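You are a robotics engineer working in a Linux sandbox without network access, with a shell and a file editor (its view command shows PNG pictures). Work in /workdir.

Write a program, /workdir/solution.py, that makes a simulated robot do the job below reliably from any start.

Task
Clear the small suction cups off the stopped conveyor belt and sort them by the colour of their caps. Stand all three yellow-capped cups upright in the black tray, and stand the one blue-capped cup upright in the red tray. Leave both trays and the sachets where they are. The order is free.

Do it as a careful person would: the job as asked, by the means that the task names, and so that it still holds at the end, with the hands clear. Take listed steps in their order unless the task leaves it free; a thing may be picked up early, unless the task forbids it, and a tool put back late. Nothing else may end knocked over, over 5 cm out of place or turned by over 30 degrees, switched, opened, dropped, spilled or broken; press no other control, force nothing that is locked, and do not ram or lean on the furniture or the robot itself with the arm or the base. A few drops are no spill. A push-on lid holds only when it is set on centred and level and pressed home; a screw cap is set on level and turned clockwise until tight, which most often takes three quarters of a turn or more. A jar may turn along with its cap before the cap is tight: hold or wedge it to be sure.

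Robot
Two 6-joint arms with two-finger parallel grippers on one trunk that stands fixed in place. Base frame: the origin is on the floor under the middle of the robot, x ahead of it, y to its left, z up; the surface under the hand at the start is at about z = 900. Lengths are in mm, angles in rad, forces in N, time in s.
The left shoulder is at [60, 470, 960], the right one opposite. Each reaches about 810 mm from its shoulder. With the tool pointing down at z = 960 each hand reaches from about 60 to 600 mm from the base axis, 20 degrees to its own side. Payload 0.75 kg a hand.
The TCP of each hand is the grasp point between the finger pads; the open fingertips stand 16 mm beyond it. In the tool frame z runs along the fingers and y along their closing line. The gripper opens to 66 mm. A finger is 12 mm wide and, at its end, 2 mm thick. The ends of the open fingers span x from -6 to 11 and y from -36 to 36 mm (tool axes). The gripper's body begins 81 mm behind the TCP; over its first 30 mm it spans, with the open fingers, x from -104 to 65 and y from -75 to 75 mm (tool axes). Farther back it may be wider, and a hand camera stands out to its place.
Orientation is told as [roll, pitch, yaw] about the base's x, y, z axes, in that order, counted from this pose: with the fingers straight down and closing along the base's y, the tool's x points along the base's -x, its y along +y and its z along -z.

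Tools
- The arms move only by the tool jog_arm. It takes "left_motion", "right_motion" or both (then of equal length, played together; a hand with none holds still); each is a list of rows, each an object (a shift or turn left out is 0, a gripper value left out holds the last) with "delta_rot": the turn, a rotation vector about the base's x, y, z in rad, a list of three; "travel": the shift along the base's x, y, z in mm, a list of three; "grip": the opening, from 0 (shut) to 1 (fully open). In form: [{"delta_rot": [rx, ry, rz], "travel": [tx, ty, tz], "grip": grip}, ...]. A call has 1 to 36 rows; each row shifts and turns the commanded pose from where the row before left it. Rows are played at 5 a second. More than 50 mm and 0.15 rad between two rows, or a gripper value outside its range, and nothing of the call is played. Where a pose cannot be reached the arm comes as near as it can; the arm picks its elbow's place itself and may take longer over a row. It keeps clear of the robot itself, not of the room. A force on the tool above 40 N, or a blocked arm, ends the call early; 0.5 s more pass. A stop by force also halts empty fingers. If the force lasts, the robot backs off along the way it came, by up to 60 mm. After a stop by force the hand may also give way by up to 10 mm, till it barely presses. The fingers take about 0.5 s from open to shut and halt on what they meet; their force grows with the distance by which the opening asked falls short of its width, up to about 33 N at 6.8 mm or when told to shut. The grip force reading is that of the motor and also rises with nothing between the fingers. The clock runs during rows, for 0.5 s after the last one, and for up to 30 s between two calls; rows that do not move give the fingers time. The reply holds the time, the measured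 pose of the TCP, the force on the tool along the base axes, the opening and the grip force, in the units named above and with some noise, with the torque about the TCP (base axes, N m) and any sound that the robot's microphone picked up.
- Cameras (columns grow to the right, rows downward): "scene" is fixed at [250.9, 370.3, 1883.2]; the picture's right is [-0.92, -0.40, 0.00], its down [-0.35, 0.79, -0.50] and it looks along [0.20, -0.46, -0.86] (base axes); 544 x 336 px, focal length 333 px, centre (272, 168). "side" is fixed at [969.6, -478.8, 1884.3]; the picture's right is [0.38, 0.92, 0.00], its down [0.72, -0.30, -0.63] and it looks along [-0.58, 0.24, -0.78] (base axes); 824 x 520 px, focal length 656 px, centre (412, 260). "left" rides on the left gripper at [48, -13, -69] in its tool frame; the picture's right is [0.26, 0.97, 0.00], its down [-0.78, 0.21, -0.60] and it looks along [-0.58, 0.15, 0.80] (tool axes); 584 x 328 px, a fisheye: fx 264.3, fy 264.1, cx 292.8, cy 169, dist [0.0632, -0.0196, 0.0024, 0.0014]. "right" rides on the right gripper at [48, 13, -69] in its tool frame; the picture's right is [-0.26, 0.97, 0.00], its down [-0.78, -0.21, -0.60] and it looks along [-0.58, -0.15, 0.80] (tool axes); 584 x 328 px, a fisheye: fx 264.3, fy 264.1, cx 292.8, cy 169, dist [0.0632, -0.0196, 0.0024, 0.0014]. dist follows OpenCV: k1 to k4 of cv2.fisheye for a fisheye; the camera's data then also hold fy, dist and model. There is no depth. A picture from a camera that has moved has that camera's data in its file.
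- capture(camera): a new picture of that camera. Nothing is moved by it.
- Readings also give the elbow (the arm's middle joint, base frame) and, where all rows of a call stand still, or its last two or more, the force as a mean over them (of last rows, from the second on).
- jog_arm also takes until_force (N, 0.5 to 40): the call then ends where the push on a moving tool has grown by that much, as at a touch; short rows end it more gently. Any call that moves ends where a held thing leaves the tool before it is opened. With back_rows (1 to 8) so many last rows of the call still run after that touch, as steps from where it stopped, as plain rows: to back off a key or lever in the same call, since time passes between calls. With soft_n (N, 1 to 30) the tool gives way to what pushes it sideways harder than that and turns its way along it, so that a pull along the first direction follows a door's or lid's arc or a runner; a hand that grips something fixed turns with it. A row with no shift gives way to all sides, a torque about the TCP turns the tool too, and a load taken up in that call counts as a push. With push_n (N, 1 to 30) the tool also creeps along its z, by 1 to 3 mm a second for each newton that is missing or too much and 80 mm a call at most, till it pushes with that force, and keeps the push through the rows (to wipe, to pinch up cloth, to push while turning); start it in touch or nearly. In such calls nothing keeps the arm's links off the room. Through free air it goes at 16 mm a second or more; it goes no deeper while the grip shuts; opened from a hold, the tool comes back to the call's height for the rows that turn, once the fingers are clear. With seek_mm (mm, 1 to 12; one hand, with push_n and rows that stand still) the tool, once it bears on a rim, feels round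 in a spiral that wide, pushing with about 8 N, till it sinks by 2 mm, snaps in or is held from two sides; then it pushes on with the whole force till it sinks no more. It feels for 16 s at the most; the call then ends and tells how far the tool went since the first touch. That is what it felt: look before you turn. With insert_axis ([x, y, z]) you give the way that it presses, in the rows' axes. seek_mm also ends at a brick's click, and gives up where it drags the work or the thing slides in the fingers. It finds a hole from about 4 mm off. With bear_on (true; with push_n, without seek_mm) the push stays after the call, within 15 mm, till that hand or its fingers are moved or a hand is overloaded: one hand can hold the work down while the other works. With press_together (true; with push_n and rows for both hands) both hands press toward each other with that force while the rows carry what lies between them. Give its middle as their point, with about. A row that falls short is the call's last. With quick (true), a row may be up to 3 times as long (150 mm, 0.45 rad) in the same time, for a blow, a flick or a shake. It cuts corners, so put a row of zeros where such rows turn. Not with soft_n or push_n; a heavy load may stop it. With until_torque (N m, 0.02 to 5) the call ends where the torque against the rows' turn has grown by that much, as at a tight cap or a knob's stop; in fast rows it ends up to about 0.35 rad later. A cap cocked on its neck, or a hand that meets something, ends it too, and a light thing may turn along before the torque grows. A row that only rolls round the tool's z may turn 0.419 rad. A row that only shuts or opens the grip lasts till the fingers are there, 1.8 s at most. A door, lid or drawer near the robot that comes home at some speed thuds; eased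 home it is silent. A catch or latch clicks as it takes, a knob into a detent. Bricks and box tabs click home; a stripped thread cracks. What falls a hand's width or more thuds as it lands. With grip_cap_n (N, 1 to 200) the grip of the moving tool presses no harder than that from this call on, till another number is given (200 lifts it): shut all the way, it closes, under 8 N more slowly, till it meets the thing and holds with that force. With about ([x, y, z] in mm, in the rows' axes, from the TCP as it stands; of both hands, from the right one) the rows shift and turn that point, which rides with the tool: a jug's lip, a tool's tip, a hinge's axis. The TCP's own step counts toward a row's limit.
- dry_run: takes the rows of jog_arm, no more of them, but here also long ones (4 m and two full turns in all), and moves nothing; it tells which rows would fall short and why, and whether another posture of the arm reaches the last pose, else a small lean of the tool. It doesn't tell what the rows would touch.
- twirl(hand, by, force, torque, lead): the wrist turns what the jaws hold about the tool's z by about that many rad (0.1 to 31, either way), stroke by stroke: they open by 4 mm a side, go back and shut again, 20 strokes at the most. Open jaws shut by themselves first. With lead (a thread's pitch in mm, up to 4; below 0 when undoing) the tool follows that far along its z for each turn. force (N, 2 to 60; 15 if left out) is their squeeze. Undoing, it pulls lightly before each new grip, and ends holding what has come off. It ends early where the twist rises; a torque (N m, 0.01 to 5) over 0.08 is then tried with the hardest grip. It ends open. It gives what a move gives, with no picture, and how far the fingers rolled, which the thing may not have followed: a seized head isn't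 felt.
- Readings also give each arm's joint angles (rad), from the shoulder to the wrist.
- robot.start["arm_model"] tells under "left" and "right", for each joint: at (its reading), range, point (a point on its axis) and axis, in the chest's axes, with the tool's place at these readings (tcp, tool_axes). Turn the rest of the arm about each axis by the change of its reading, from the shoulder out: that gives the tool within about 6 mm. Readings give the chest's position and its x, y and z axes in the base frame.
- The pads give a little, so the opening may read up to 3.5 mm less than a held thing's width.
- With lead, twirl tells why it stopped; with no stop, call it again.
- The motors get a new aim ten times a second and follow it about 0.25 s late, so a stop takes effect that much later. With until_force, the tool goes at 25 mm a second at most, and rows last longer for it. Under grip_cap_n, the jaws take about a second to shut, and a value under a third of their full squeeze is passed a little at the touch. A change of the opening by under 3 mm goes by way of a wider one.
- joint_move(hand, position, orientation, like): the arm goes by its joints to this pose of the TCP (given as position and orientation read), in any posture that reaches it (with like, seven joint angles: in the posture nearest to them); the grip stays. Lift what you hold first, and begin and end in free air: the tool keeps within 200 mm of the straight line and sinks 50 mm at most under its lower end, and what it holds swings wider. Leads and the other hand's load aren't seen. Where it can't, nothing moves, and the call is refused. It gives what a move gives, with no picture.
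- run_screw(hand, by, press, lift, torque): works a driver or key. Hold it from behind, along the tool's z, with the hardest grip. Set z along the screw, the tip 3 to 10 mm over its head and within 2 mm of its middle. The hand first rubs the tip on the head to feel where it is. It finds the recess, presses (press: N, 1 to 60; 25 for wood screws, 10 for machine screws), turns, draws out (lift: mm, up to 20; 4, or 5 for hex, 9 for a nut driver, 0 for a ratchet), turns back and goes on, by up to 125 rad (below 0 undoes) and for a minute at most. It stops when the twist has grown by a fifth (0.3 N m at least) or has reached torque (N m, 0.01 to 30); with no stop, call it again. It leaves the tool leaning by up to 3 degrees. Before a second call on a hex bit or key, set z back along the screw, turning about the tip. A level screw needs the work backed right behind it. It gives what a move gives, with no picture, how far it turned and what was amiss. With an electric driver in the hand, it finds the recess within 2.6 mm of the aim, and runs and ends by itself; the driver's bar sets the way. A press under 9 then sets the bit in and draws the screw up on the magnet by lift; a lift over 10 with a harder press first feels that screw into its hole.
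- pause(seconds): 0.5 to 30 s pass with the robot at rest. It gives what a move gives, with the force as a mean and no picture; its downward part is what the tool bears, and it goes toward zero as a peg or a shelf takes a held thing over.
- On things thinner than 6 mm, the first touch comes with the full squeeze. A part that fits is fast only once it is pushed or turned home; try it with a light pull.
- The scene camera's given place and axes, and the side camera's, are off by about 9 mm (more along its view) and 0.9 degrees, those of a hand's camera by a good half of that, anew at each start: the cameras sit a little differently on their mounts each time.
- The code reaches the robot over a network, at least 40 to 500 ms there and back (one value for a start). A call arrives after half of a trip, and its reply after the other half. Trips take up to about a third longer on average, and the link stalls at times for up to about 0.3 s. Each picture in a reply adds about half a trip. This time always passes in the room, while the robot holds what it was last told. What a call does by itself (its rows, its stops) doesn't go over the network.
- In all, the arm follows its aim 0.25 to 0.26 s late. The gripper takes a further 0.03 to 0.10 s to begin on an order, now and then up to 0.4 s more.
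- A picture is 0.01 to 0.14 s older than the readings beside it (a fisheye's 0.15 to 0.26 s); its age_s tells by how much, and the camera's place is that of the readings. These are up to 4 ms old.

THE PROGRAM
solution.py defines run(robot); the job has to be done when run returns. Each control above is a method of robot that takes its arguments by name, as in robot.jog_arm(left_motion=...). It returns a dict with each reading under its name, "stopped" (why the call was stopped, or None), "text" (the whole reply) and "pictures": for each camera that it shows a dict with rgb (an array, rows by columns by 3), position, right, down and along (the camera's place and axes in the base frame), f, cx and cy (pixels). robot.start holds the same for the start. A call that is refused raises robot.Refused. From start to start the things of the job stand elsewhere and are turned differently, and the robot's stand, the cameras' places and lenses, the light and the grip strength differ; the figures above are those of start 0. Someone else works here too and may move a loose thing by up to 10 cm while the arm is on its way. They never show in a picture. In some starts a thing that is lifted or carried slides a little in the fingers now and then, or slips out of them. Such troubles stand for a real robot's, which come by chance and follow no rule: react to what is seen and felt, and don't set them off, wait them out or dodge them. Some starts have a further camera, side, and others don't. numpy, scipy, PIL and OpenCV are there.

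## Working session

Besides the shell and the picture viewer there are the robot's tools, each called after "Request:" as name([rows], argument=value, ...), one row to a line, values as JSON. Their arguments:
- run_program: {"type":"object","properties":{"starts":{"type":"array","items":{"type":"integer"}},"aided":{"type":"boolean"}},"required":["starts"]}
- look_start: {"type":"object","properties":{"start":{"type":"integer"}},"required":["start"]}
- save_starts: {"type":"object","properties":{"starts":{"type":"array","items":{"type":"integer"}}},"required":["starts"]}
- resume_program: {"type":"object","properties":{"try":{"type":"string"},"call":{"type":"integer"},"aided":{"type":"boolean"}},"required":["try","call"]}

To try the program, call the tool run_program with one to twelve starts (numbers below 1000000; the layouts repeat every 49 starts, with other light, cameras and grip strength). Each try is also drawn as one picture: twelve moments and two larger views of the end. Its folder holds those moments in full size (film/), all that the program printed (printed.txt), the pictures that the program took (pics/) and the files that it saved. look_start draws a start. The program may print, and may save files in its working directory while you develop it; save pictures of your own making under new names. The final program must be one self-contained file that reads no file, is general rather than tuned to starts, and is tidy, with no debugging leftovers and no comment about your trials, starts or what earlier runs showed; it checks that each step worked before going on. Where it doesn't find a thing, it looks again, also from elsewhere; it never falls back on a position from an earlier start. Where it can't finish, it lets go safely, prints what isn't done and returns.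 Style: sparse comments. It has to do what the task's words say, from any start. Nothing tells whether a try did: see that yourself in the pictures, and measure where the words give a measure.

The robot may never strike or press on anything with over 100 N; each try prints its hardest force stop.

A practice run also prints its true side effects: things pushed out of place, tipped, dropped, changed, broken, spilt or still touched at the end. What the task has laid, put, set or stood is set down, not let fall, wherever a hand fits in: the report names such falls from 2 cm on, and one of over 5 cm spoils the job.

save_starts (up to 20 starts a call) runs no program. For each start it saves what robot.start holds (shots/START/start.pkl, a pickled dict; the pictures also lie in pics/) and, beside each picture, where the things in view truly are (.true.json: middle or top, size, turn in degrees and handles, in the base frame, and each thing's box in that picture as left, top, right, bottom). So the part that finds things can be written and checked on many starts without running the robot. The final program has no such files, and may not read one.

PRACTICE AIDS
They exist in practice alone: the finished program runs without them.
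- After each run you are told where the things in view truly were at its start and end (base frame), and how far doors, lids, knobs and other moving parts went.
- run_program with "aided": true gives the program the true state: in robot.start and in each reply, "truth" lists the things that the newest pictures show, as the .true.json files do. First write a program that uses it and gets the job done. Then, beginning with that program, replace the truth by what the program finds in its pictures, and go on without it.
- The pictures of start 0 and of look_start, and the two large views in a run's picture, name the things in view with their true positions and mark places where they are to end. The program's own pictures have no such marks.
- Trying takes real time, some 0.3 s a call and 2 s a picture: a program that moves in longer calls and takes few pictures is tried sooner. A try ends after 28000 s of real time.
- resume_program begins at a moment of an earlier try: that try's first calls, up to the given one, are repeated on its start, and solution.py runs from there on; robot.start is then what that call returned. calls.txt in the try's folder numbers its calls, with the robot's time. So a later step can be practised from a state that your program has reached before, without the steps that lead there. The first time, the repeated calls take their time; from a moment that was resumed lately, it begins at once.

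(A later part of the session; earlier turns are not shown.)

Request:
run_program(starts=[424,425,426,427,428,429,430,431,432,433,434,435])

```text
start 424: the program ran to its end; ended at 199 s after 192 calls; force stops 0; side effects: none; picture: runs/019_start424/film.png
truly, at the start (base frame, mm): yellow-capped suction cup middle [531.0, -72.0, 921.0], turned 30.0 degrees; black parts tray top [560.0, -220.0, 904.0], turned 95.0 degrees; yellow-capped suction cup middle [490.0, 36.0, 921.0], turned 36.0 degrees; yellow-capped suction cup middle [645.0, 122.0, 921.0], turned 17.0 degrees; blue-capped suction cup middle [488.0, 102.0, 921.0], turned -24.0 degrees; red hold tray top [500.0, 260.0, 904.0], turned 90.0 degrees; red hold tray middle [500.0, 260.0, 914.0], turned 90.0 degrees; weed killer sachet middle [420.0, 370.0, 903.0], turned -172.0 degrees; black parts tray middle [560.0, -220.0, 914.0], turned 95.0 degrees
truly, at the end (base frame, mm): yellow-capped suction cup middle [563.0, -221.0, 925.0], turned -31.0 degrees; black parts tray top [560.0, -220.0, 904.0], turned 95.0 degrees; yellow-capped suction cup middle [622.0, -215.0, 925.0], turned 9.0 degrees; yellow-capped suction cup middle [504.0, -223.0, 925.0], turned -28.0 degrees; blue-capped suction cup middle [493.0, 259.0, 925.0], turned -41.0 degrees; red hold tray top [500.0, 260.0, 904.0], turned 90.0 degrees; weed killer sachet middle [420.0, 370.0, 903.0], turned -172.0 degrees; red hold tray middle [500.0, 260.0, 914.0], turned 90.0 degrees; weed killer sachet middle [435.0, 570.0, 903.0], turned 166.0 degrees; black parts tray middle [560.0, -220.0, 914.0], turned 95.0 degrees
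truly, parts that move: belt direction switch turns from 0 (shut) to 60 (open) degrees: 0 at the start, 0 to 0 on the way, 0 at the end; belt speed switch turns from 0 (shut) to 60 (open) degrees: 0 at the start, 0 to 0 on the way, 0 at the end; check scale tare button slides from 0 (shut) to 2 (open) mm: -0 at the start, -0 to -0 on the way, -0 at the end; emergency stop slides from 0 (shut) to 8 (open) mm: 0 at the start, 0 to 0 on the way, 0 at the end; count reset button slides from 0 (shut) to 4 (open) mm: -0 at the start, -0 to -0 on the way, -0 at the end
Done: 3 of 3 yellow-capped cups seen standing in the black tray.
Done: 1 of 1 blue-capped cups seen standing in the red tray.

start 425: the program ran to its end; ended at 216 s after 200 calls; force stops 0; side effects: none; picture: runs/019_start425/film.png
truly, at the start (base frame, mm): yellow-capped suction cup middle [570.0, -58.0, 921.0], turned 54.0 degrees; black parts tray top [553.0, -209.0, 904.0], turned -87.0 degrees; yellow-capped suction cup middle [472.0, -30.0, 921.0], turned 92.0 degrees; yellow-capped suction cup middle [641.0, 38.0, 921.0], turned 118.0 degrees; blue-capped suction cup middle [539.0, 65.0, 921.0], turned -61.0 degrees; red hold tray top [500.0, 260.0, 904.0], turned 90.0 degrees; red hold tray middle [500.0, 260.0, 914.0], turned 90.0 degrees; black parts tray middle [553.0, -209.0, 914.0], turned -87.0 degrees; weed killer sachet middle [420.0, 370.0, 903.0], turned -172.0 degrees
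truly, at the end (base frame, mm): yellow-capped suction cup middle [551.0, -209.0, 925.0], turned 13.0 degrees; black parts tray top [553.0, -209.0, 904.0], turned -87.0 degrees; yellow-capped suction cup middle [613.0, -201.0, 925.0], turned 134.0 degrees; yellow-capped suction cup middle [491.0, -210.0, 925.0], turned 60.0 degrees; blue-capped suction cup middle [500.0, 261.0, 925.0], turned -90.0 degrees; red hold tray top [500.0, 260.0, 904.0], turned 90.0 degrees; weed killer sachet middle [420.0, 370.0, 903.0], turned -172.0 degrees; red hold tray middle [500.0, 260.0, 914.0], turned 90.0 degrees; weed killer sachet middle [435.0, 570.0, 903.0], turned 166.0 degrees; black parts tray middle [553.0, -209.0, 914.0], turned -87.0 degrees
truly, parts that move: belt direction switch turns from 0 (shut) to 60 (open) degrees: 0 at the start, 0 to 0 on the way, 0 at the end; belt speed switch turns from 0 (shut) to 60 (open) degrees: 0 at the start, 0 to 0 on the way, 0 at the end; emergency stop slides from 0 (shut) to 8 (open) mm: 0 at the start, 0 to 0 on the way, 0 at the end; count reset button slides from 0 (shut) to 4 (open) mm: -0 at the start, -0 to -0 on the way, -0 at the end; check scale tare button slides from 0 (shut) to 2 (open) mm: -0 at the start, -0 to -0 on the way, -0 at the end
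Looking again: the yellow cup has moved.
Done: 3 of 3 yellow-capped cups seen standing in the black tray.
Done: 1 of 1 blue-capped cups seen standing in the red tray.

start 426: the program ran to its end; ended at 232 s after 195 calls; force stops 0; side effects: none; picture: runs/019_start426/film.png
truly, at the start (base frame, mm): yellow-capped suction cup middle [654.0, -61.0, 921.0], turned 176.0 degrees; black parts tray top [601.0, -226.0, 904.0], turned 169.0 degrees; yellow-capped suction cup middle [515.0, -25.0, 921.0], turned -149.0 degrees; yellow-capped suction cup middle [685.0, 84.0, 921.0], turned 79.0 degrees; blue-capped suction cup middle [527.0, 122.0, 921.0], turned -108.0 degrees; red hold tray top [550.0, 260.0, 904.0], turned 90.0 degrees; red hold tray middle [550.0, 260.0, 914.0], turned 90.0 degrees; weed killer sachet middle [470.0, 370.0, 903.0], turned -172.0 degrees; black parts tray middle [601.0, -226.0, 914.0], turned 169.0 degrees
truly, at the end (base frame, mm): yellow-capped suction cup middle [589.0, -279.0, 925.0], turned -154.0 degrees; black parts tray top [601.0, -226.0, 904.0], turned 169.0 degrees; yellow-capped suction cup middle [614.0, -168.0, 925.0], turned -120.0 degrees; yellow-capped suction cup middle [596.0, -227.0, 925.0], turned 37.0 degrees; blue-capped suction cup middle [551.0, 259.0, 925.0], turned -109.0 degrees; red hold tray top [550.0, 260.0, 904.0], turned 90.0 degrees; weed killer sachet middle [470.0, 370.0, 903.0], turned -172.0 degrees; red hold tray middle [550.0, 260.0, 914.0], turned 90.0 degrees; weed killer sachet middle [485.0, 570.0, 903.0], turned 166.0 degrees
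truly, parts that move: belt direction switch turns from 0 (shut) to 60 (open) degrees: 0 at the start, 0 to 0 on the way, 0 at the end; check scale tare button slides from 0 (shut) to 2 (open) mm: -0 at the start, -0 to -0 on the way, -0 at the end; belt speed switch turns from 0 (shut) to 60 (open) degrees: 0 at the start, 0 to 0 on the way, 0 at the end; main switch turns from 0 (shut) to 90 (open) degrees: 90 at the start, 90 to 90 on the way, 90 at the end; count reset button slides from 0 (shut) to 4 (open) mm: -0 at the start, -0 to -0 on the way, -0 at the end; emergency stop slides from 0 (shut) to 8 (open) mm: 0 at the start, 0 to 0 on the way, 0 at the end
Done: 3 of 3 yellow-capped cups seen standing in the black tray.
Done: 1 of 1 blue-capped cups seen standing in the red tray.

start 427: the program ran to its end; ended at 203 s after 196 calls; force stops 0; side effects: none; picture: runs/019_start427/film.png
truly, at the start (base frame, mm): yellow-capped suction cup middle [521.0, -10.0, 921.0], turned -88.0 degrees; black parts tray top [546.0, -153.0, 904.0], turned -86.0 degrees; yellow-capped suction cup middle [470.0, 10.0, 921.0], turned 0.0 degrees; yellow-capped suction cup middle [614.0, 83.0, 921.0], turned 50.0 degrees; blue-capped suction cup middle [481.0, 67.0, 921.0], turned -62.0 degrees; red hold tray top [500.0, 260.0, 904.0], turned 90.0 degrees; red hold tray middle [500.0, 260.0, 914.0], turned 90.0 degrees; black parts tray middle [546.0, -153.0, 914.0], turned -86.0 degrees; weed killer sachet middle [420.0, 370.0, 903.0], turned -172.0 degrees
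truly, at the end (base frame, mm): yellow-capped suction cup middle [544.0, -148.0, 925.0], turned -142.0 degrees; black parts tray top [546.0, -153.0, 904.0], turned -86.0 degrees; yellow-capped suction cup middle [599.0, -146.0, 925.0], turned 26.0 degrees; yellow-capped suction cup middle [483.0, -156.0, 925.0], turned -8.0 degrees; blue-capped suction cup middle [497.0, 259.0, 925.0], turned -61.0 degrees; red hold tray top [500.0, 260.0, 904.0], turned 90.0 degrees; weed killer sachet middle [420.0, 370.0, 903.0], turned -172.0 degrees; red hold tray middle [500.0, 260.0, 914.0], turned 90.0 degrees; weed killer sachet middle [435.0, 570.0, 903.0], turned 166.0 degrees; black parts tray middle [546.0, -153.0, 914.0], turned -86.0 degrees
truly, parts that move: belt direction switch turns from 0 (shut) to 60 (open) degrees: 0 at the start, 0 to 0 on the way, 0 at the end
Done: 3 of 3 yellow-capped cups seen standing in the black tray.
Done: 1 of 1 blue-capped cups seen standing in the red tray.

start 428: the program ran to its end; ended at 239 s after 197 calls; force stops 0; side effects: none; picture: runs/019_start428/film.png
truly, at the start (base frame, mm): yellow-capped suction cup middle [550.0, -50.0, 921.0], turned 0.0 degrees; black parts tray top [560.0, -219.0, 905.0], turned -57.0 degrees; yellow-capped suction cup middle [492.0, -13.0, 921.0], turned -16.0 degrees; yellow-capped suction cup middle [659.0, 83.0, 921.0], turned 126.0 degrees; blue-capped suction cup middle [531.0, 95.0, 921.0], turned -103.0 degrees; red hold tray top [542.0, 232.0, 904.0], turned 88.0 degrees; black parts tray middle [560.0, -219.0, 915.0], turned -57.0 degrees; weed killer sachet middle [420.0, 370.0, 903.0], turned -172.0 degrees; red hold tray middle [542.0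, 232.0, 914.0], turned 88.0 degrees
truly, at the end (base frame, mm): yellow-capped suction cup middle [548.0, -221.0, 926.0], turned 19.0 degrees; black parts tray top [560.0, -218.0, 905.0], turned -57.0 degrees; yellow-capped suction cup middle [605.0, -193.0, 927.0], turned -33.0 degrees; yellow-capped suction cup middle [505.0, -259.0, 926.0], turned 89.0 degrees; blue-capped suction cup middle [540.0, 231.0, 925.0], turned -89.0 degrees; red hold tray top [542.0, 232.0, 904.0], turned 88.0 degrees; weed killer sachet middle [420.0, 370.0, 903.0], turned -172.0 degrees; weed killer sachet middle [435.0, 570.0, 903.0], turned 166.0 degrees; black parts tray middle [560.0, -218.0, 915.0], turned -57.0 degrees; red hold tray middle [542.0, 232.0, 914.0], turned 88.0 degrees
truly, parts that move: belt direction switch turns from 0 (shut) to 60 (open) degrees: 0 at the start, 0 to 0 on the way, 0 at the end; belt speed switch turns from 0 (shut) to 60 (open) degrees: 0 at the start, 0 to 0 on the way, 0 at the end; check scale tare button slides from 0 (shut) to 2 (open) mm: -0 at the start, -0 to -0 on the way, -0 at the end; emergency stop slides from 0 (shut) to 8 (open) mm: 0 at the start, 0 to 0 on the way, 0 at the end
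Looking again: the yellow cup is not where it was.
Done: 3 of 3 yellow-capped cups seen standing in the black tray.
Done: 1 of 1 blue-capped cups seen standing in the red tray.

start 429: the program ran to its end; ended at 227 s after 193 calls; force stops 0; side effects: none; picture: runs/019_start429/film.png
truly, at the start (base frame, mm): yellow-capped suction cup middle [528.0, -24.0, 921.0], turned -86.0 degrees; black parts tray top [531.0, -209.0, 904.0], turned -164.0 degrees; yellow-capped suction cup middle [473.0, 34.0, 921.0], turned -84.0 degrees; yellow-capped suction cup middle [629.0, 111.0, 921.0], turned -145.0 degrees; blue-capped suction cup middle [483.0, 117.0, 921.0], turned -55.0 degrees; red hold tray top [500.0, 260.0, 904.0], turned 90.0 degrees; red hold tray middle [500.0, 260.0, 914.0], turned 90.0 degrees; black parts tray middle [531.0, -209.0, 914.0], turned -164.0 degrees; weed killer sachet middle [420.0, 370.0, 903.0], turned -172.0 degrees
truly, at the end (base frame, mm): yellow-capped suction cup middle [534.0, -204.0, 925.0], turned -55.0 degrees; black parts tray top [531.0, -209.0, 904.0], turned -164.0 degrees; yellow-capped suction cup middle [514.0, -146.0, 925.0], turned -64.0 degrees; yellow-capped suction cup middle [544.0, -268.0, 925.0], turned 96.0 degrees; blue-capped suction cup middle [497.0, 263.0, 925.0], turned -70.0 degrees; red hold tray top [500.0, 260.0, 904.0], turned 90.0 degrees; weed killer sachet middle [420.0, 370.0, 903.0], turned -172.0 degrees; red hold tray middle [500.0, 260.0, 914.0], turned 90.0 degrees; black parts tray middle [531.0, -209.0, 914.0], turned -164.0 degrees; weed killer sachet middle [435.0, 570.0, 903.0], turned 166.0 degrees
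truly, parts that move: belt direction switch turns from 0 (shut) to 60 (open) degrees: 0 at the start, 0 to 0 on the way, 0 at the end; belt speed switch turns from 0 (shut) to 60 (open) degrees: 0 at the start, 0 to 0 on the way, 0 at the end
Done: 3 of 3 yellow-capped cups seen standing in the black tray.
Done: 1 of 1 blue-capped cups seen standing in the red tray.

start 430: the program ran to its end; ended at 230 s after 196 calls; force stops 0; side effects: none; picture: runs/019_start430/film.png
truly, at the start (base frame, mm): yellow-capped suction cup middle [564.0, -29.0, 921.0], turned -167.0 degrees; black parts tray top [486.0, -217.0, 904.0], turned 131.0 degrees; yellow-capped suction cup middle [492.0, -6.0, 921.0], turned 87.0 degrees; yellow-capped suction cup middle [643.0, 105.0, 921.0], turned 121.0 degrees; blue-capped suction cup middle [517.0, 72.0, 921.0], turned 121.0 degrees; red hold tray top [542.0, 225.0, 904.0], turned -82.0 degrees; black parts tray middle [486.0, -217.0, 914.0], turned 131.0 degrees; red hold tray middle [542.0, 225.0, 914.0], turned -82.0 degrees; weed killer sachet middle [420.0, 370.0, 903.0], turned -172.0 degrees
truly, at the end (base frame, mm): yellow-capped suction cup middle [489.0, -215.0, 925.0], turned -179.0 degrees; black parts tray top [486.0, -217.0, 904.0], turned 131.0 degrees; yellow-capped suction cup middle [533.0, -169.0, 925.0], turned 104.0 degrees; yellow-capped suction cup middle [444.0, -248.0, 925.0], turned 113.0 degrees; blue-capped suction cup middle [536.0, 218.0, 925.0], turned 106.0 degrees; red hold tray top [542.0, 225.0, 904.0], turned -82.0 degrees; weed killer sachet middle [420.0, 370.0, 903.0], turned -172.0 degrees; black parts tray middle [486.0, -217.0, 914.0], turned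 131.0 degrees; weed killer sachet middle [435.0, 570.0, 903.0], turned 166.0 degrees; red hold tray middle [542.0, 225.0, 914.0], turned -82.0 degrees
truly, parts that move: belt direction switch turns from 0 (shut) to 60 (open) degrees: 0 at the start, 0 to 0 on the way, 0 at the end
Done: 3 of 3 yellow-capped cups seen standing in the black tray.
Done: 1 of 1 blue-capped cups seen standing in the red tray.

start 431: the program ran to its end; ended at 216 s after 189 calls; force stops 0; side effects: none; picture: runs/019_start431/film.png
truly, at the start (base frame, mm): yellow-capped suction cup middle [526.0, 40.0, 921.0], turned -122.0 degrees; black parts tray top [551.0, -151.0, 905.0], turned -119.0 degrees; yellow-capped suction cup middle [470.0, 60.0, 921.0], turned 0.0 degrees; yellow-capped suction cup middle [592.0, 97.0, 921.0], turned -87.0 degrees; blue-capped suction cup middle [491.0, 125.0, 921.0], turned -115.0 degrees; red hold tray top [500.0, 310.0, 904.0], turned 90.0 degrees; red hold tray middle [500.0, 310.0, 914.0], turned 90.0 degrees; weed killer sachet middle [420.0, 420.0, 903.0], turned -172.0 degrees; black parts tray middle [551.0, -151.0, 915.0], turned -119.0 degrees
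truly, at the end (base frame, mm): yellow-capped suction cup middle [547.0, -155.0, 926.0], turned -154.0 degrees; black parts tray top [551.0, -151.0, 905.0], turned -119.0 degrees; yellow-capped suction cup middle [600.0, -185.0, 927.0], turned -39.0 degrees; yellow-capped suction cup middle [492.0, -131.0, 926.0], turned -158.0 degrees; blue-capped suction cup middle [501.0, 309.0, 925.0], turned -142.0 degrees; red hold tray top [500.0, 310.0, 904.0], turned 90.0 degrees; weed killer sachet middle [420.0, 420.0, 903.0], turned -172.0 degrees; red hold tray middle [500.0, 310.0, 914.0], turned 90.0 degrees; weed killer sachet middle [435.0, 620.0, 903.0], turned 166.0 degrees; black parts tray middle [551.0, -151.0, 915.0], turned -119.0 degrees
truly, parts that move: belt direction switch turns from 0 (shut) to 60 (open) degrees: 0 at the start, 0 to 0 on the way, 0 at the end; belt speed switch turns from 0 (shut) to 60 (open) degrees: 0 at the start, 0 to 0 on the way, 0 at the end; emergency stop slides from 0 (shut) to 8 (open) mm: 0 at the start, 0 to 0 on the way, 0 at the end; check scale tare button slides from 0 (shut) to 2 (open) mm: -0 at the start, -0 to -0 on the way, -0 at the end
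Done: 3 of 3 yellow-capped cups seen standing in the black tray.
Done: 1 of 1 blue-capped cups seen standing in the red tray.

start 432: the program ran to its end; ended at 257 s after 192 calls; force stops 0; side effects: none; picture: runs/019_start432/film.png
truly, at the start (base frame, mm): yellow-capped suction cup middle [522.0, 31.0, 921.0], turned 101.0 degrees; black parts tray top [502.0, -172.0, 904.0], turned -15.0 degrees; yellow-capped suction cup middle [470.0, 60.0, 921.0], turned 0.0 degrees; yellow-capped suction cup middle [611.0, 80.0, 921.0], turned -97.0 degrees; blue-capped suction cup middle [505.0, 141.0, 921.0], turned 104.0 degrees; red hold tray top [500.0, 310.0, 904.0], turned 90.0 degrees; red hold tray middle [500.0, 310.0, 914.0], turned 90.0 degrees; black parts tray middle [502.0, -172.0, 914.0], turned -15.0 degrees; weed killer sachet middle [420.0, 420.0, 903.0], turned -172.0 degrees
truly, at the end (base frame, mm): yellow-capped suction cup middle [491.0, -220.0, 925.0], turned 128.0 degrees; black parts tray top [502.0, -172.0, 904.0], turned -15.0 degrees; yellow-capped suction cup middle [517.0, -125.0, 925.0], turned 14.0 degrees; yellow-capped suction cup middle [529.0, -175.0, 925.0], turned -105.0 degrees; blue-capped suction cup middle [498.0, 310.0, 925.0], turned 77.0 degrees; red hold tray top [500.0, 310.0, 904.0], turned 90.0 degrees; weed killer sachet middle [420.0, 420.0, 903.0], turned -172.0 degrees; red hold tray middle [500.0, 310.0, 914.0], turned 90.0 degrees; black parts tray middle [502.0, -172.0, 914.0], turned -15.0 degrees; weed killer sachet middle [435.0, 620.0, 903.0], turned 166.0 degrees
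truly, parts that move: belt direction switch turns from 0 (shut) to 60 (open) degrees: 0 at the start, 0 to 0 on the way, 0 at the end; belt speed switch turns from 0 (shut) to 60 (open) degrees: 0 at the start, 0 to 0 on the way, 0 at the end; check scale tare button slides from 0 (shut) to 2 (open) mm: -0 at the start, -0 to -0 on the way, -0 at the end
Done: 3 of 3 yellow-capped cups seen standing in the black tray.
Done: 1 of 1 blue-capped cups seen standing in the red tray.

start 433: the program ran to its end; ended at 328 s after 249 calls; force stops 0; side effects: none; picture: runs/019_start433/film.png
truly, at the start (base frame, mm): yellow-capped suction cup middle [540.0, 39.0, 921.0], turned -151.0 degrees; black parts tray top [540.0, -169.0, 904.0], turned 68.0 degrees; yellow-capped suction cup middle [523.0, 99.0, 921.0], turned -90.0 degrees; yellow-capped suction cup middle [607.0, 156.0, 921.0], turned -71.0 degrees; blue-capped suction cup middle [523.0, 178.0, 921.0], turned 14.0 degrees; red hold tray top [500.0, 310.0, 904.0], turned 90.0 degrees; red hold tray middle [500.0, 310.0, 914.0], turned 90.0 degrees; black parts tray middle [540.0, -169.0, 914.0], turned 68.0 degrees; weed killer sachet middle [420.0, 420.0, 903.0], turned -172.0 degrees
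truly, at the end (base frame, mm): yellow-capped suction cup middle [596.0, -200.0, 925.0], turned 162.0 degrees; black parts tray top [540.0, -169.0, 904.0], turned 68.0 degrees; yellow-capped suction cup middle [539.0, -174.0, 925.0], turned -133.0 degrees; yellow-capped suction cup middle [483.0, -152.0, 925.0], turned -131.0 degrees; blue-capped suction cup middle [503.0, 311.0, 925.0], turned 26.0 degrees; red hold tray top [500.0, 310.0, 904.0], turned 90.0 degrees; weed killer sachet middle [420.0, 420.0, 903.0], turned -172.0 degrees; red hold tray middle [500.0, 310.0, 914.0], turned 90.0 degrees; black parts tray middle [540.0, -169.0, 914.0], turned 68.0 degrees; weed killer sachet middle [435.0, 620.0, 903.0], turned 166.0 degrees
truly, parts that move: belt direction switch turns from 0 (shut) to 60 (open) degrees: 0 at the start, 0 to 0 on the way, 0 at the end; belt speed switch turns from 0 (shut) to 60 (open) degrees: 0 at the start, 0 to 0 on the way, 0 at the end; emergency stop slides from 0 (shut) to 8 (open) mm: 0 at the start, 0 to 0 on the way, 0 at the end; count reset button slides from 0 (shut) to 4 (open) mm: -0 at the start, -0 to -0 on the way, -0 at the end; check scale tare button slides from 0 (shut) to 2 (open) mm: -0 at the start, -0 to -0 on the way, -0 at the end; main switch turns from 0 (shut) to 90 (open) degrees: 90 at the start, 90 to 90 on the way, 90 at the end
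Looking again: the right arm stopped in row 13 (right hand): the held thing left the tool; the commanded pose is now the measured one.
Done: 3 of 3 yellow-capped cups seen standing in the black tray.
Done: 1 of 1 blue-capped cups seen standing in the red tray.

start 434: the program ran to its end; ended at 270 s after 191 calls; force stops 0; side effects: none; picture: runs/019_start434/film.png
truly, at the start (base frame, mm): yellow-capped suction cup middle [572.0, -60.0, 921.0], turned -136.0 degrees; black parts tray top [557.0, -226.0, 905.0], turned -101.0 degrees; yellow-capped suction cup middle [479.0, -32.0, 921.0], turned 106.0 degrees; yellow-capped suction cup middle [587.0, 132.0, 921.0], turned -63.0 degrees; blue-capped suction cup middle [544.0, 20.0, 921.0], turned 6.0 degrees; red hold tray top [500.0, 260.0, 904.0], turned 90.0 degrees; red hold tray middle [500.0, 260.0, 914.0], turned 90.0 degrees; weed killer sachet middle [420.0, 370.0, 903.0], turned -172.0 degrees; black parts tray middle [557.0, -226.0, 915.0], turned -101.0 degrees
truly, at the end (base frame, mm): yellow-capped suction cup middle [556.0, -226.0, 926.0], turned -147.0 degrees; black parts tray top [558.0, -226.0, 905.0], turned -101.0 degrees; yellow-capped suction cup middle [612.0, -240.0, 927.0], turned 81.0 degrees; yellow-capped suction cup middle [502.0, -212.0, 926.0], turned -98.0 degrees; blue-capped suction cup middle [497.0, 261.0, 925.0], turned -21.0 degrees; red hold tray top [500.0, 260.0, 904.0], turned 90.0 degrees; weed killer sachet middle [420.0, 370.0, 903.0], turned -172.0 degrees; red hold tray middle [500.0, 260.0, 914.0], turned 90.0 degrees; weed killer sachet middle [435.0, 570.0, 903.0], turned 166.0 degrees; black parts tray middle [558.0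, -226.0, 915.0], turned -101.0 degrees
truly, parts that move: belt direction switch turns from 0 (shut) to 60 (open) degrees: 0 at the start, 0 to 0 on the way, 0 at the end; belt speed switch turns from 0 (shut) to 60 (open) degrees: 0 at the start, 0 to 0 on the way, 0 at the end; emergency stop slides from 0 (shut) to 8 (open) mm: 0 at the start, 0 to 0 on the way, 0 at the end; check scale tare button slides from 0 (shut) to 2 (open) mm: -0 at the start, -0 to -0 on the way, -0 at the end; count reset button slides from 0 (shut) to 4 (open) mm: -0 at the start, -0 to -0 on the way, -0 at the end
Done: 3 of 3 yellow-capped cups seen standing in the black tray.
Done: 1 of 1 blue-capped cups seen standing in the red tray.

start 435: the program ran to its end; ended at 218 s after 202 calls; force stops 0; side effects: none; picture: runs/019_start435/film.png
truly, at the start (base frame, mm): yellow-capped suction cup middle [615.0, -60.0, 921.0], turned 123.0 degrees; black parts tray top [566.0, -204.0, 905.0], turned 83.0 degrees; yellow-capped suction cup middle [518.0, 31.0, 921.0], turned -174.0 degrees; yellow-capped suction cup middle [633.0, 119.0, 921.0], turned 143.0 degrees; blue-capped suction cup middle [532.0, 111.0, 921.0], turned 157.0 degrees; red hold tray top [500.0, 260.0, 904.0], turned 90.0 degrees; red hold tray middle [500.0, 260.0, 914.0], turned 90.0 degrees; weed killer sachet middle [420.0, 370.0, 903.0], turned -172.0 degrees; black parts tray middle [566.0, -204.0, 915.0], turned 83.0 degrees
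truly, at the end (base frame, mm): yellow-capped suction cup middle [571.0, -199.0, 927.0], turned 114.0 degrees; black parts tray top [566.0, -204.0, 905.0], turned 83.0 degrees; yellow-capped suction cup middle [626.0, -204.0, 927.0], turned 150.0 degrees; yellow-capped suction cup middle [510.0, -196.0, 926.0], turned 65.0 degrees; blue-capped suction cup middle [495.0, 251.0, 925.0], turned 135.0 degrees; red hold tray top [500.0, 260.0, 904.0], turned 90.0 degrees; weed killer sachet middle [420.0, 370.0, 903.0], turned -172.0 degrees; red hold tray middle [500.0, 260.0, 914.0], turned 90.0 degrees; weed killer sachet middle [435.0, 570.0, 903.0], turned 166.0 degrees; black parts tray middle [566.0, -204.0, 915.0], turned 83.0 degrees
truly, parts that move: belt direction switch turns from 0 (shut) to 60 (open) degrees: 0 at the start, 0 to 0 on the way, 0 at the end; belt speed switch turns from 0 (shut) to 60 (open) degrees: 0 at the start, 0 to 0 on the way, 0 at the end; check scale tare button slides from 0 (shut) to 2 (open) mm: -0 at the start, -0 to -0 on the way, -0 at the end; emergency stop slides from 0 (shut) to 8 (open) mm: 0 at the start, 0 to 0 on the way, 0 at the end; count reset button slides from 0 (shut) to 4 (open) mm: -0 at the start, -0 to -0 on the way, -0 at the end
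Looking again: the yellow cup has moved.
Done: 3 of 3 yellow-capped cups seen standing in the black tray.
Done: 1 of 1 blue-capped cups seen standing in the red tray.
```

```bash
cd /workdir && ls -la && wc -l solution.py && python3 -m py_compile solution.py && grep -nE "open\(|truth|pickle|imwrite|\.save\(" solution.py; ls -d */ ; ls tries 2>/dev/null | tail -30
```

```text
total 116
drwxr-xr-x 13 agent agent  4096 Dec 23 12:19 .
drwxr-xr-x 22 root  root   4096 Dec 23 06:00 ..
drwxr-xr-x  2 agent agent  4096 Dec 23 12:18 __pycache__
-rwxr-xr-x  1 agent agent   303 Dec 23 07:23 build.sh
drwxr-xr-x  2 agent agent  4096 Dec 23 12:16 dev
drwxr-xr-x  2 agent agent  4096 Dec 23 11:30 pics
drwxr-xr-x 96 agent agent  4096 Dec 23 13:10 runs
drwxr-xr-x 82 agent agent  4096 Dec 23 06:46 shots
-rw-r--r--  1 agent agent 58234 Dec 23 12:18 solution.py
drwxr-xr-x  2 agent agent  4096 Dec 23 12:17 src
drwxr-xr-x  2 agent agent  4096 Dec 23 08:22 src_v1
drwxr-xr-x  2 agent agent  4096 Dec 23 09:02 src_v2
drwxr-xr-x  2 agent agent  4096 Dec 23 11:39 src_v3
drwxr-xr-x  2 agent agent  4096 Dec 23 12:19 src_v4
drwxr-xr-x  3 agent agent  4096 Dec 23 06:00 start0
1237 solution.py
__pycache__/
dev/
pics/
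runs/
shots/
src/
src_v1/
src_v2/
src_v3/
src_v4/
start0/
```

```bash
cd /workdir && sed -n 1,420p solution.py
```

```text
"""Sort the suction cups on the belt into two trays by the colour of their caps."""
from contextlib import suppress
from dataclasses import dataclass, replace

import cv2
import numpy as np
from scipy.optimize import least_squares
from scipy.spatial.transform import Rotation

UP = np.array([0.0, 0.0, 1.0])
DOWNWARD = np.diag([-1.0, 1.0, -1.0])
HANDS = ("left", "right")
COUNT = {"yellow": 3, "blue": 1}
TRAY_OF = {"yellow": "black", "blue": "red"}

BELT_Z = 900.0
AREA = ((330.0, 770.0), (-640.0, 640.0))
TRAY_SIZE = {"black": (170.0, 240.0), "red": (140.0, 200.0)}
RIM_HEIGHT, RIM_WIDTH, TRAY_FLOOR = 28.0, 8.0, 4.0
CUP_HEIGHT, SKIRT_RADIUS, CAP_RADIUS, CAP_MIDDLE = 43.0, 18.0, 14.0, 21.0
CAP_SHAPE = [(13.0, -9.5), (14.1, -8.0), (14.1, 6.5), (13.2, 8.0), (7.5, 9.0)]
CUP_STEPS = [(SKIRT_RADIUS, 8.0), (CAP_RADIUS, 30.0), (7.0, CUP_HEIGHT)]
FALLEN_STEPS, FALLEN_TILT = [(26.0, 36.0)], np.radians(97)

UPPER_ARM, FOREARM, HAND_LENGTH, REACH = 306.0, 300.0, 200.0, 590.0
FULL_WIDTH, PICK_WIDTH, RELEASE_WIDTH = 66.0, 50.0, 42.0
HOLD = np.array([1.5, 0.0, 6.0])  # the middle of a held cup in the tool frame
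CARRY = 85.0  # a carried cup has to clear the others even when the arm sags
PITCH = 60.0  # between the cups in a tray
LEANS = np.radians(np.arange(10, 56, 5))
TURNS = np.radians(np.arange(-75, 76, 15))
WIDE_LEANS = np.radians(np.arange(-35, 56, 10))


def unit(v):
    return v / np.linalg.norm(v, axis=-1, keepdims=True)


def dist(a, b):
    return float(np.linalg.norm(np.asarray(a)[:2] - np.asarray(b)[:2]))


def turn(rotvec):
    return Rotation.from_rotvec(rotvec).as_matrix()


def turn2(angle):
    c, s = np.cos(angle), np.sin(angle)
    return np.array([[c, -s], [s, c]])


def bearing(v):
    return np.arctan2(v[..., 1], v[..., 0])


def lifted(xy, z):
    xy = np.asarray(xy, float)[..., :2]
    return np.concatenate([xy, np.broadcast_to(z, xy.shape[:-1])[..., None]], -1)


def colour_cast(picture):
    """The tint of a camera, from a picture in which most of the room is grey."""
    pixels = np.float32(picture["rgb"])[::3, ::3].reshape(-1, 3)
    level = pixels.mean(axis=1)
    pixels = pixels[(level > 30) & (level < 235) & (np.ptp(pixels, axis=1) < 0.4 * level)]
    return np.median(pixels / pixels.mean(axis=1, keepdims=True), axis=0) if len(pixels) > 100 else 1.0


class View:
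    """A picture with its camera; axes holds right, down and along as rows."""

    def __init__(self, picture, cast):
        self.rgb = np.float32(picture["rgb"] / cast)
        self.position = np.array(picture["position"], float)
        axes = np.array([picture[k] for k in ("right", "down", "along")], float)
        u, _, vt = np.linalg.svd(axes)
        self.axes = u @ vt
        self.focal = np.array([picture["f"], picture.get("fy", picture["f"])], float)
        self.centre = np.array([picture["cx"], picture["cy"]], float) - 0.5
        self.fisheye = np.array(picture["dist"], float) if picture.get("model") == "fisheye" else None

    def _bend(self, angle):
        return angle * np.polyval(np.r_[self.fisheye[::-1], 1.0], angle * angle)

    def project(self, points):
        c = (points - self.position) @ self.axes.T
        if self.fisheye is None:
            return self.centre + self.focal * c[..., :2] / np.maximum(c[..., 2:], 1e-3)
        r = np.linalg.norm(c[..., :2], axis=-1, keepdims=True) + 1e-9
        angle = np.minimum(np.arctan2(r, c[..., 2:]), 1.6)
        return self.centre + self.focal * c[..., :2] * self._bend(angle) / r

    def rays(self, pixels):
        m = (np.asarray(pixels, float) - self.centre) / self.focal
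        if self.fisheye is None:
            return unit(lifted(m, 1.0)) @ self.axes
        r = np.linalg.norm(m, axis=-1, keepdims=True) + 1e-9
        table = np.linspace(0, 1.6, 400)
        angle = np.interp(r, self._bend(table), table)
        return np.concatenate([m / r * np.sin(angle), np.cos(angle)], -1) @ self.axes

    def on_plane(self, pixels, z):
        rays = self.rays(pixels)
        return self.position + rays * (z - self.position[2]) / np.minimum(rays[..., 2:], -1e-3)

    def sample(self, image, points):
        return sample(image, self.project(points))


def sample(image, pixels):
    grid = np.float32(pixels).reshape(-1, pixels.shape[-2], 2)
    values = cv2.remap(np.float32(image), grid, None, cv2.INTER_LINEAR, borderValue=0)
    return values.reshape(pixels.shape[:-1] + image.shape[2:])


def colour_map(rgb, colour):
    """How much of each pixel has that colour, from 0 to 1."""
    r, g, b = np.moveaxis(cv2.GaussianBlur(np.float32(rgb), (0, 0), 0.6), -1, 0)
    if colour == "yellow":
        value = (np.minimum(1.25 * r, g) - b - 3 * np.maximum(r - 1.1 * g, 0)) / (g + 12)
    elif colour == "blue":
        value = 1.85 * (b - g - 0.3 * np.maximum(r - b, 0)) / (b + 60)
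    else:
        value = (r - np.maximum(g, b)) / (r + 12) + 0.1
    return np.clip((value - 0.25) / 0.3, 0, 1)


def log_brightness(rgb):
    return np.log(np.float32(rgb).mean(axis=2) + 10)


@dataclass
class Tray:
    colour: str
    xy: np.ndarray
    yaw: float
    score: float = 0.0

    def local(self, points):
        return (np.asarray(points)[..., :2] - self.xy) @ turn2(self.yaw)

    def depth(self, points):
        """How far points lie inside the outer edge of the rim; negative outside."""
        over = np.abs(self.local(points)) - np.array(TRAY_SIZE[self.colour]) / 2
        return -np.linalg.norm(np.maximum(over, 0), axis=-1) - np.minimum(over.max(axis=-1), 0)


def plane_grid(area, step, z):
    xs, ys = (np.arange(lo, hi, step) for lo, hi in area)
    return lifted(np.stack(np.meshgrid(xs, ys), -1), z)


def find_caps(view, colour):
    """Places of cap-sized patches of a colour, the most cap-like first."""
    step = 2.0
    grid = plane_grid(AREA, step, BELT_Z + CAP_MIDDLE - 2)
    flat = view.sample(colour_map(view.rgb, colour), grid)
    tint = view.sample(view.rgb, grid)
    found = []
    for _ in range(8):
        smooth = cv2.GaussianBlur(flat, (0, 0), 9 / step)
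        _, peak, _, (col, row) = cv2.minMaxLoc(smooth)
        if peak < 0.3:
            break
        spot = grid[row, col]
        ray = unit(spot - view.position)
        half_length = min(9 * np.hypot(*ray[:2]) / -ray[2], 20)
        for _ in range(3):
            offset = grid[..., :2] - spot[:2]
            along = np.clip(offset @ unit(ray[:2]), -half_length, half_length)
            apart = np.linalg.norm(offset - along[..., None] * unit(ray[:2]), axis=-1)
            weight = flat * (apart < CAP_RADIUS + 6)
            spot = (grid * weight[..., None]).sum(axis=(0, 1)) / weight.sum()
        share = weight.sum() * step ** 2 / (np.pi * CAP_RADIUS ** 2 + 4 * CAP_RADIUS * half_length)
        spill = flat[(apart > CAP_RADIUS + 6) & (apart < CAP_RADIUS + 14)].mean()
        flat[apart < CAP_RADIUS + 7] = 0
        red, green, _ = np.tensordot(weight, tint, 2)
        if share > 0.25 and spill < 0.3 and red < green * (0.96 + 0.15 * share):
            found.append((spot[:2], share))
    return sorted(found, key=lambda item: -item[1])


def edge_field(flat, step):
    """Edge direction as a complex number of doubled angle, near 1 in size on a clear edge."""
    smooth = cv2.GaussianBlur(flat, (0, 0), 1.5 / step)
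    gradient = (cv2.Sobel(smooth, cv2.CV_32F, 1, 0) + 1j * cv2.Sobel(smooth, cv2.CV_32F, 0, 1)) / (8 * step)
    return gradient ** 2 / (np.abs(gradient) ** 2 + 0.01 ** 2)


def rim_kernel(size, yaw, step):
    """The band of a tray's rim, its normals' doubled angle, and the face that it encloses."""
    corner, reach = 20.0, np.ceil((np.hypot(*size) / 2 + 20) / step) * step
    local = plane_grid(((-reach, reach + step / 2),) * 2, step, 0)[..., :2] @ turn2(yaw)
    over = np.abs(local) - np.array(size) / 2 + corner
    outside = np.linalg.norm(np.maximum(over, 0), axis=-1) + np.minimum(over.max(axis=-1), 0) - corner
    normal = np.where(over.max(axis=-1, keepdims=True) > 0, np.maximum(over, 0),
                      over == over.max(axis=-1, keepdims=True)) * np.sign(local)
    band = np.clip((RIM_WIDTH / 2 + 2 - np.abs(outside + RIM_WIDTH / 2)) / step + 0.5, 0, 1)
    face = np.clip(0.5 - outside / step, 0, 1)
    return band / band.sum(), np.exp(2j * (bearing(normal) + yaw)), face


def correlate(image, kernel):
    return cv2.filter2D(np.float32(image), -1, np.float32(kernel), borderType=cv2.BORDER_CONSTANT)


def match_tray(view, layers, colour, area, yaws, step):
    """The best match of a tray whose middle lies in the area; its outline shows at the rim and at the foot."""
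    wide = [(lo - 140, hi + 140) for lo, hi in area]
    field = valid = red = 0
    for z in (BELT_Z - 2, BELT_Z + RIM_HEIGHT):
        places = plane_grid(wide, step, z)
        flat, seen, reds = cv2.split(view.sample(layers, places))
        seen = cv2.erode(np.float32(seen > 0.99), np.ones((3, 3))) / 2
        field, valid, red = field + edge_field(flat, step) * seen, valid + seen, red + reds * seen
    towards = view.position - lifted(np.mean(area, axis=1), BELT_Z)
    parallax = np.clip(towards[:2] / towards[2] * RIM_HEIGHT, -45, 45)
    inner = (slice(int(140 / step), -int(140 / step)),) * 2
    best = None
    for yaw in yaws:
        band, normal, face = rim_kernel(TRAY_SIZE[colour], yaw, step)
        edges = correlate(field.real, band * normal.real) + correlate(field.imag, band * normal.imag)
        edges /= 0.3 + 0.7 * correlate(valid, band)
        redness = correlate(red, face / face.sum()) / (correlate(valid, face / face.sum()) + 0.03)
        if colour == "red":
            score = redness ** 2 * (0.6 + edges) / 1.6
        else:
            foot = cv2.warpAffine(face, np.c_[np.eye(2), parallax / step], face.shape)
            floor, walls = (correlate(flat * seen, part) / (correlate(seen, part) + 1e-3)
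                            for part in (face * foot, np.abs(face - foot)))
            score = edges * (1 + 0.2 * np.tanh((floor - walls) / 0.3)) - redness
        _, peak, _, (col, row) = cv2.minMaxLoc(score[inner])
        if best is None or peak > best.score:
            best = Tray(colour, places[inner][row, col, :2], yaw, peak)
    return best


def find_tray(view, visible, colour, near=None, within=130):
    """Find a tray in the visible part of a picture: anywhere, or near where it last stood."""
    for other in COUNT:
        visible = visible & (cv2.dilate(colour_map(view.rgb, other), np.ones((3, 3))) < 0.5)
    layers = np.dstack([log_brightness(view.rgb), visible, colour_map(view.rgb, "red")])
    if near is None:
        area, yaws = [(lo + 60, hi - 60) for lo, hi in AREA], np.radians(np.arange(0, 180, 6))
        near = match_tray(view, layers, colour, area, yaws, 4.0)
    elif within > 40:
        area, yaws = [(c - within, c + within) for c in near.xy], near.yaw + np.radians(np.arange(-30, 31, 6))
        near = match_tray(view, layers, colour, area, yaws, 4.0)
    within = min(within, 40)
    area, yaws = [(c - within, c + within) for c in near.xy], near.yaw + np.radians(np.arange(-4, 5, 2))
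    return match_tray(view, layers, colour, area, yaws, 2.0)


def read_pose(reading, hand):
    axes = Rotation.from_euler("xyz", reading[hand + "_orientation"]).as_matrix() @ DOWNWARD
    return np.array(reading[hand + "_position"], float), axes


def finger_outline(width):
    """Points on the outline of both fingers' ends in the tool frame, and points just inside it."""
    t = np.linspace(0.1, 0.9, 12)[:, None]
    edge, inside = [], []
    for side in (-1, 1):
        back, front = (np.array([x, side * width / 2, 15.5]) for x in (-0.75, 8.85))
        for start, span, inward in ((back, [-14.8, 4 * side, -40], [1, 0, 0]),
                                    (back, front - back, [0, 0, -1]),
                                    (front + [0, 2 * side, 0], [8, 18 * side, -40], [-1, 0, 0])):
            edge.append(start + t * span)
            inside.append(edge[-1] + inward)
    return np.array(edge), np.array(inside)


def tool_view(picture, pose):
    """A hand camera's picture, with the camera where it is said to be in the tool frame."""
    view = View(picture, 1.0)
    view.position = (view.position - pose[0]) @ pose[1]
    view.axes = view.axes @ pose[1]
    return view


def fit_mount(views, width):
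    """Where the hand camera really sits in the tool frame, from the dark fingers in its pictures."""
    view = views[0]
    edge, inside = finger_outline(width)
    pixels = view.project(edge)
    tangent = unit(np.gradient(pixels, axis=1))
    normal = tangent[..., ::-1] * [1, -1]
    normal *= -np.sign(((view.project(inside) - pixels) * normal).sum(axis=-1, keepdims=True))
    edge, normal = edge.reshape(-1, 3), normal.reshape(-1, 2)
    images = [log_brightness(v.rgb) for v in views]

    def contrast(shifts, blur, reach):
        pixels = view.project(edge - shifts[:, None])
        rises = [sample(image, pixels + reach * normal) - sample(image, pixels - reach * normal)
                 for image in (cv2.GaussianBlur(image, (0, 0), blur) for image in images)]
        return np.tanh(np.array(rises) / 0.8).mean(axis=(0, 2))

    shift = np.zeros(3)
    for step, count, blur, reach in ((1.5, 10, 2.0, 4.0), (0.5, 5, 1.0, 2.0), (0.2, 4, 0.8, 1.5)):
        steps = np.arange(-count, count + 1) * step
        shifts = shift + (np.stack(np.meshgrid(steps, steps, 1.5 * steps), -1).reshape(-1, 3)) @ view.axes
        scores = contrast(shifts, blur, reach)
        shift = shifts[np.argmax(scores)]
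    return view.position + shift, scores.max()


def circle(count):
    angles = np.linspace(0, 2 * np.pi, count, endpoint=False)
    return np.c_[np.cos(angles), np.sin(angles)]


def solid(profile, centre, axis):
    """Points on the rings of a turned shape, given as radii and heights over the cup's middle."""
    first = unit(np.cross(axis, [0.36, 0.48, 0.8]))
    ring = circle(32) @ np.array([first, np.cross(axis, first)])
    return np.vstack([centre + radius * ring + height * axis for radius, height in profile])


def outside(pixels, shape):
    """How far pixels lie outside the convex hull of a shape's pixels; negative inside."""
    directions = circle(180).T
    return (pixels @ directions - (shape @ directions).max(axis=0)).max(axis=1)


def outline(shape, count=60):
    """Evenly spaced points round the convex hull of a shape's pixels, with their outward normals."""
    hull = cv2.convexHull(np.float32(shape))[:, 0].astype(float)
    hull = np.vstack([hull, hull[:1]])
    way = np.r_[0, np.cumsum(np.linalg.norm(np.diff(hull, axis=0), axis=1))]
    places = np.linspace(0, way[-1], count, endpoint=False)
    points = np.c_[np.interp(places, way, hull[:, 0]), np.interp(places, way, hull[:, 1])]
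    normals = unit(np.roll(points, -1, 0) - np.roll(points, 1, 0))[:, ::-1] * [1, -1]
    return points, normals * np.sign((normals * (points - points.mean(axis=0))).sum())


def chroma(rgb, colour):
    r, g, b = np.moveaxis(cv2.GaussianBlur(rgb, (0, 0), 0.7), -1, 0)
    return np.maximum(np.minimum(1.25 * r, g) - b if colour == "yellow" else 1.6 * (b - g), 0)


def colour_edges(image, shape, share):
    """Where the colour ends near a shape's outline, sought within that share of the shape's radius."""
    points, normals = outline(shape)
    reach = max(share * np.linalg.norm(points - points.mean(axis=0), axis=1).mean(), 2.0)
    offsets = np.arange(-reach, reach, 0.33)
    places = points[:, None] + offsets[:, None] * normals[:, None]
    inner, outer = (sample(image, places + k * normals[:, None]) for k in (-1.5, 1.5))
    beyond = sample(image, places + 3.5 * normals[:, None])
    in_picture = sample(np.ones_like(image), places + 3.5 * normals[:, None]) > 0.99
    drop = (inner - outer) * in_picture * (beyond < 0.45 * inner)
    best = np.argmax(drop, axis=1)
    rows = np.arange(len(points))
    return places[rows, best][drop[rows, best] > 12]


def fit_cap(view, colour, middle, axis):
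    """Fit the cap's outline, starting from a guess; gives the middle and the share of the outline that matches."""
    image = chroma(view.rgb, colour)

    def shape(centre):
        return view.project(solid(CAP_SHAPE, centre, axis))

    for share in (0.6, 0.3, 0.12):
        edges = colour_edges(image, shape(middle), share)
        if len(edges) < 12:
            return middle, 0.0
        middle = least_squares(lambda centre: outside(edges, shape(centre)), middle,
                               loss="cauchy", f_scale=6 * share, xtol=1e-4, max_nfev=20).x
    slack = 0.7 + 0.012 * np.ptp(edges, axis=0).max()
    return middle, np.sum(np.abs(outside(edges, shape(middle))) < slack) / 60


def lying_axis(heading):
    """The axis of a fallen cup, from its skirt to its stud."""
    return lifted(np.stack([np.cos(heading), np.sin(heading)], -1) * np.sin(FALLEN_TILT), np.cos(FALLEN_TILT))


def resting_height(axis):
    """How high a cup's middle is when it touches the floor with that axis."""
    rings = CAP_SHAPE + [(SKIRT_RADIUS, -CAP_MIDDLE)]
    return max(radius * np.hypot(*axis[:2]) - height * axis[2] for radius, height in rings)


@dataclass(eq=False)
class Cup:
    colour: str
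    xy: np.ndarray
    heading: float = None  # where the stud of a fallen cup points

    @property
    def fallen(self):
        return self.heading is not None

    @property
    def axis(self):
        return lying_axis(self.heading) if self.fallen else UP

    @property
    def steps(self):
        """The room that it takes, as radii and heights of cylinders."""
        return FALLEN_STEPS if self.fallen else CUP_STEPS


def nearest(cups, colour, xy, within):
    near = [cup for cup in cups if cup.colour == colour and dist(cup.xy, xy) < within]
    return min(near, key=lambda cup: dist(cup.xy, xy), default=None)


class Patch:
    """The part of a close picture round one cup, against which poses of the whole cup are scored."""

    def __init__(self, view, colour, middle):
        self.view, self.middle, self.sight = view, middle, unit(middle - view.position)
        across = np.linalg.svd([self.sight])[2][1:]
        places = middle + plane_grid(((-26, 27),) * 2, 1.8, 0)[..., :2].reshape(-1, 2) @ across
        self.rays = np.float32(unit(places - view.position))
        tint = colour_map(view.rgb, colour)
        self.tint = view.sample(tint, places[None])[0]
        field = edge_field(np.float32(log_brightness(view.rgb)), 1.5) * (cv2.dilate(tint, np.ones((5, 5))) < 0.5)
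        self.edges = np.dstack([field.real, field.imag])
```

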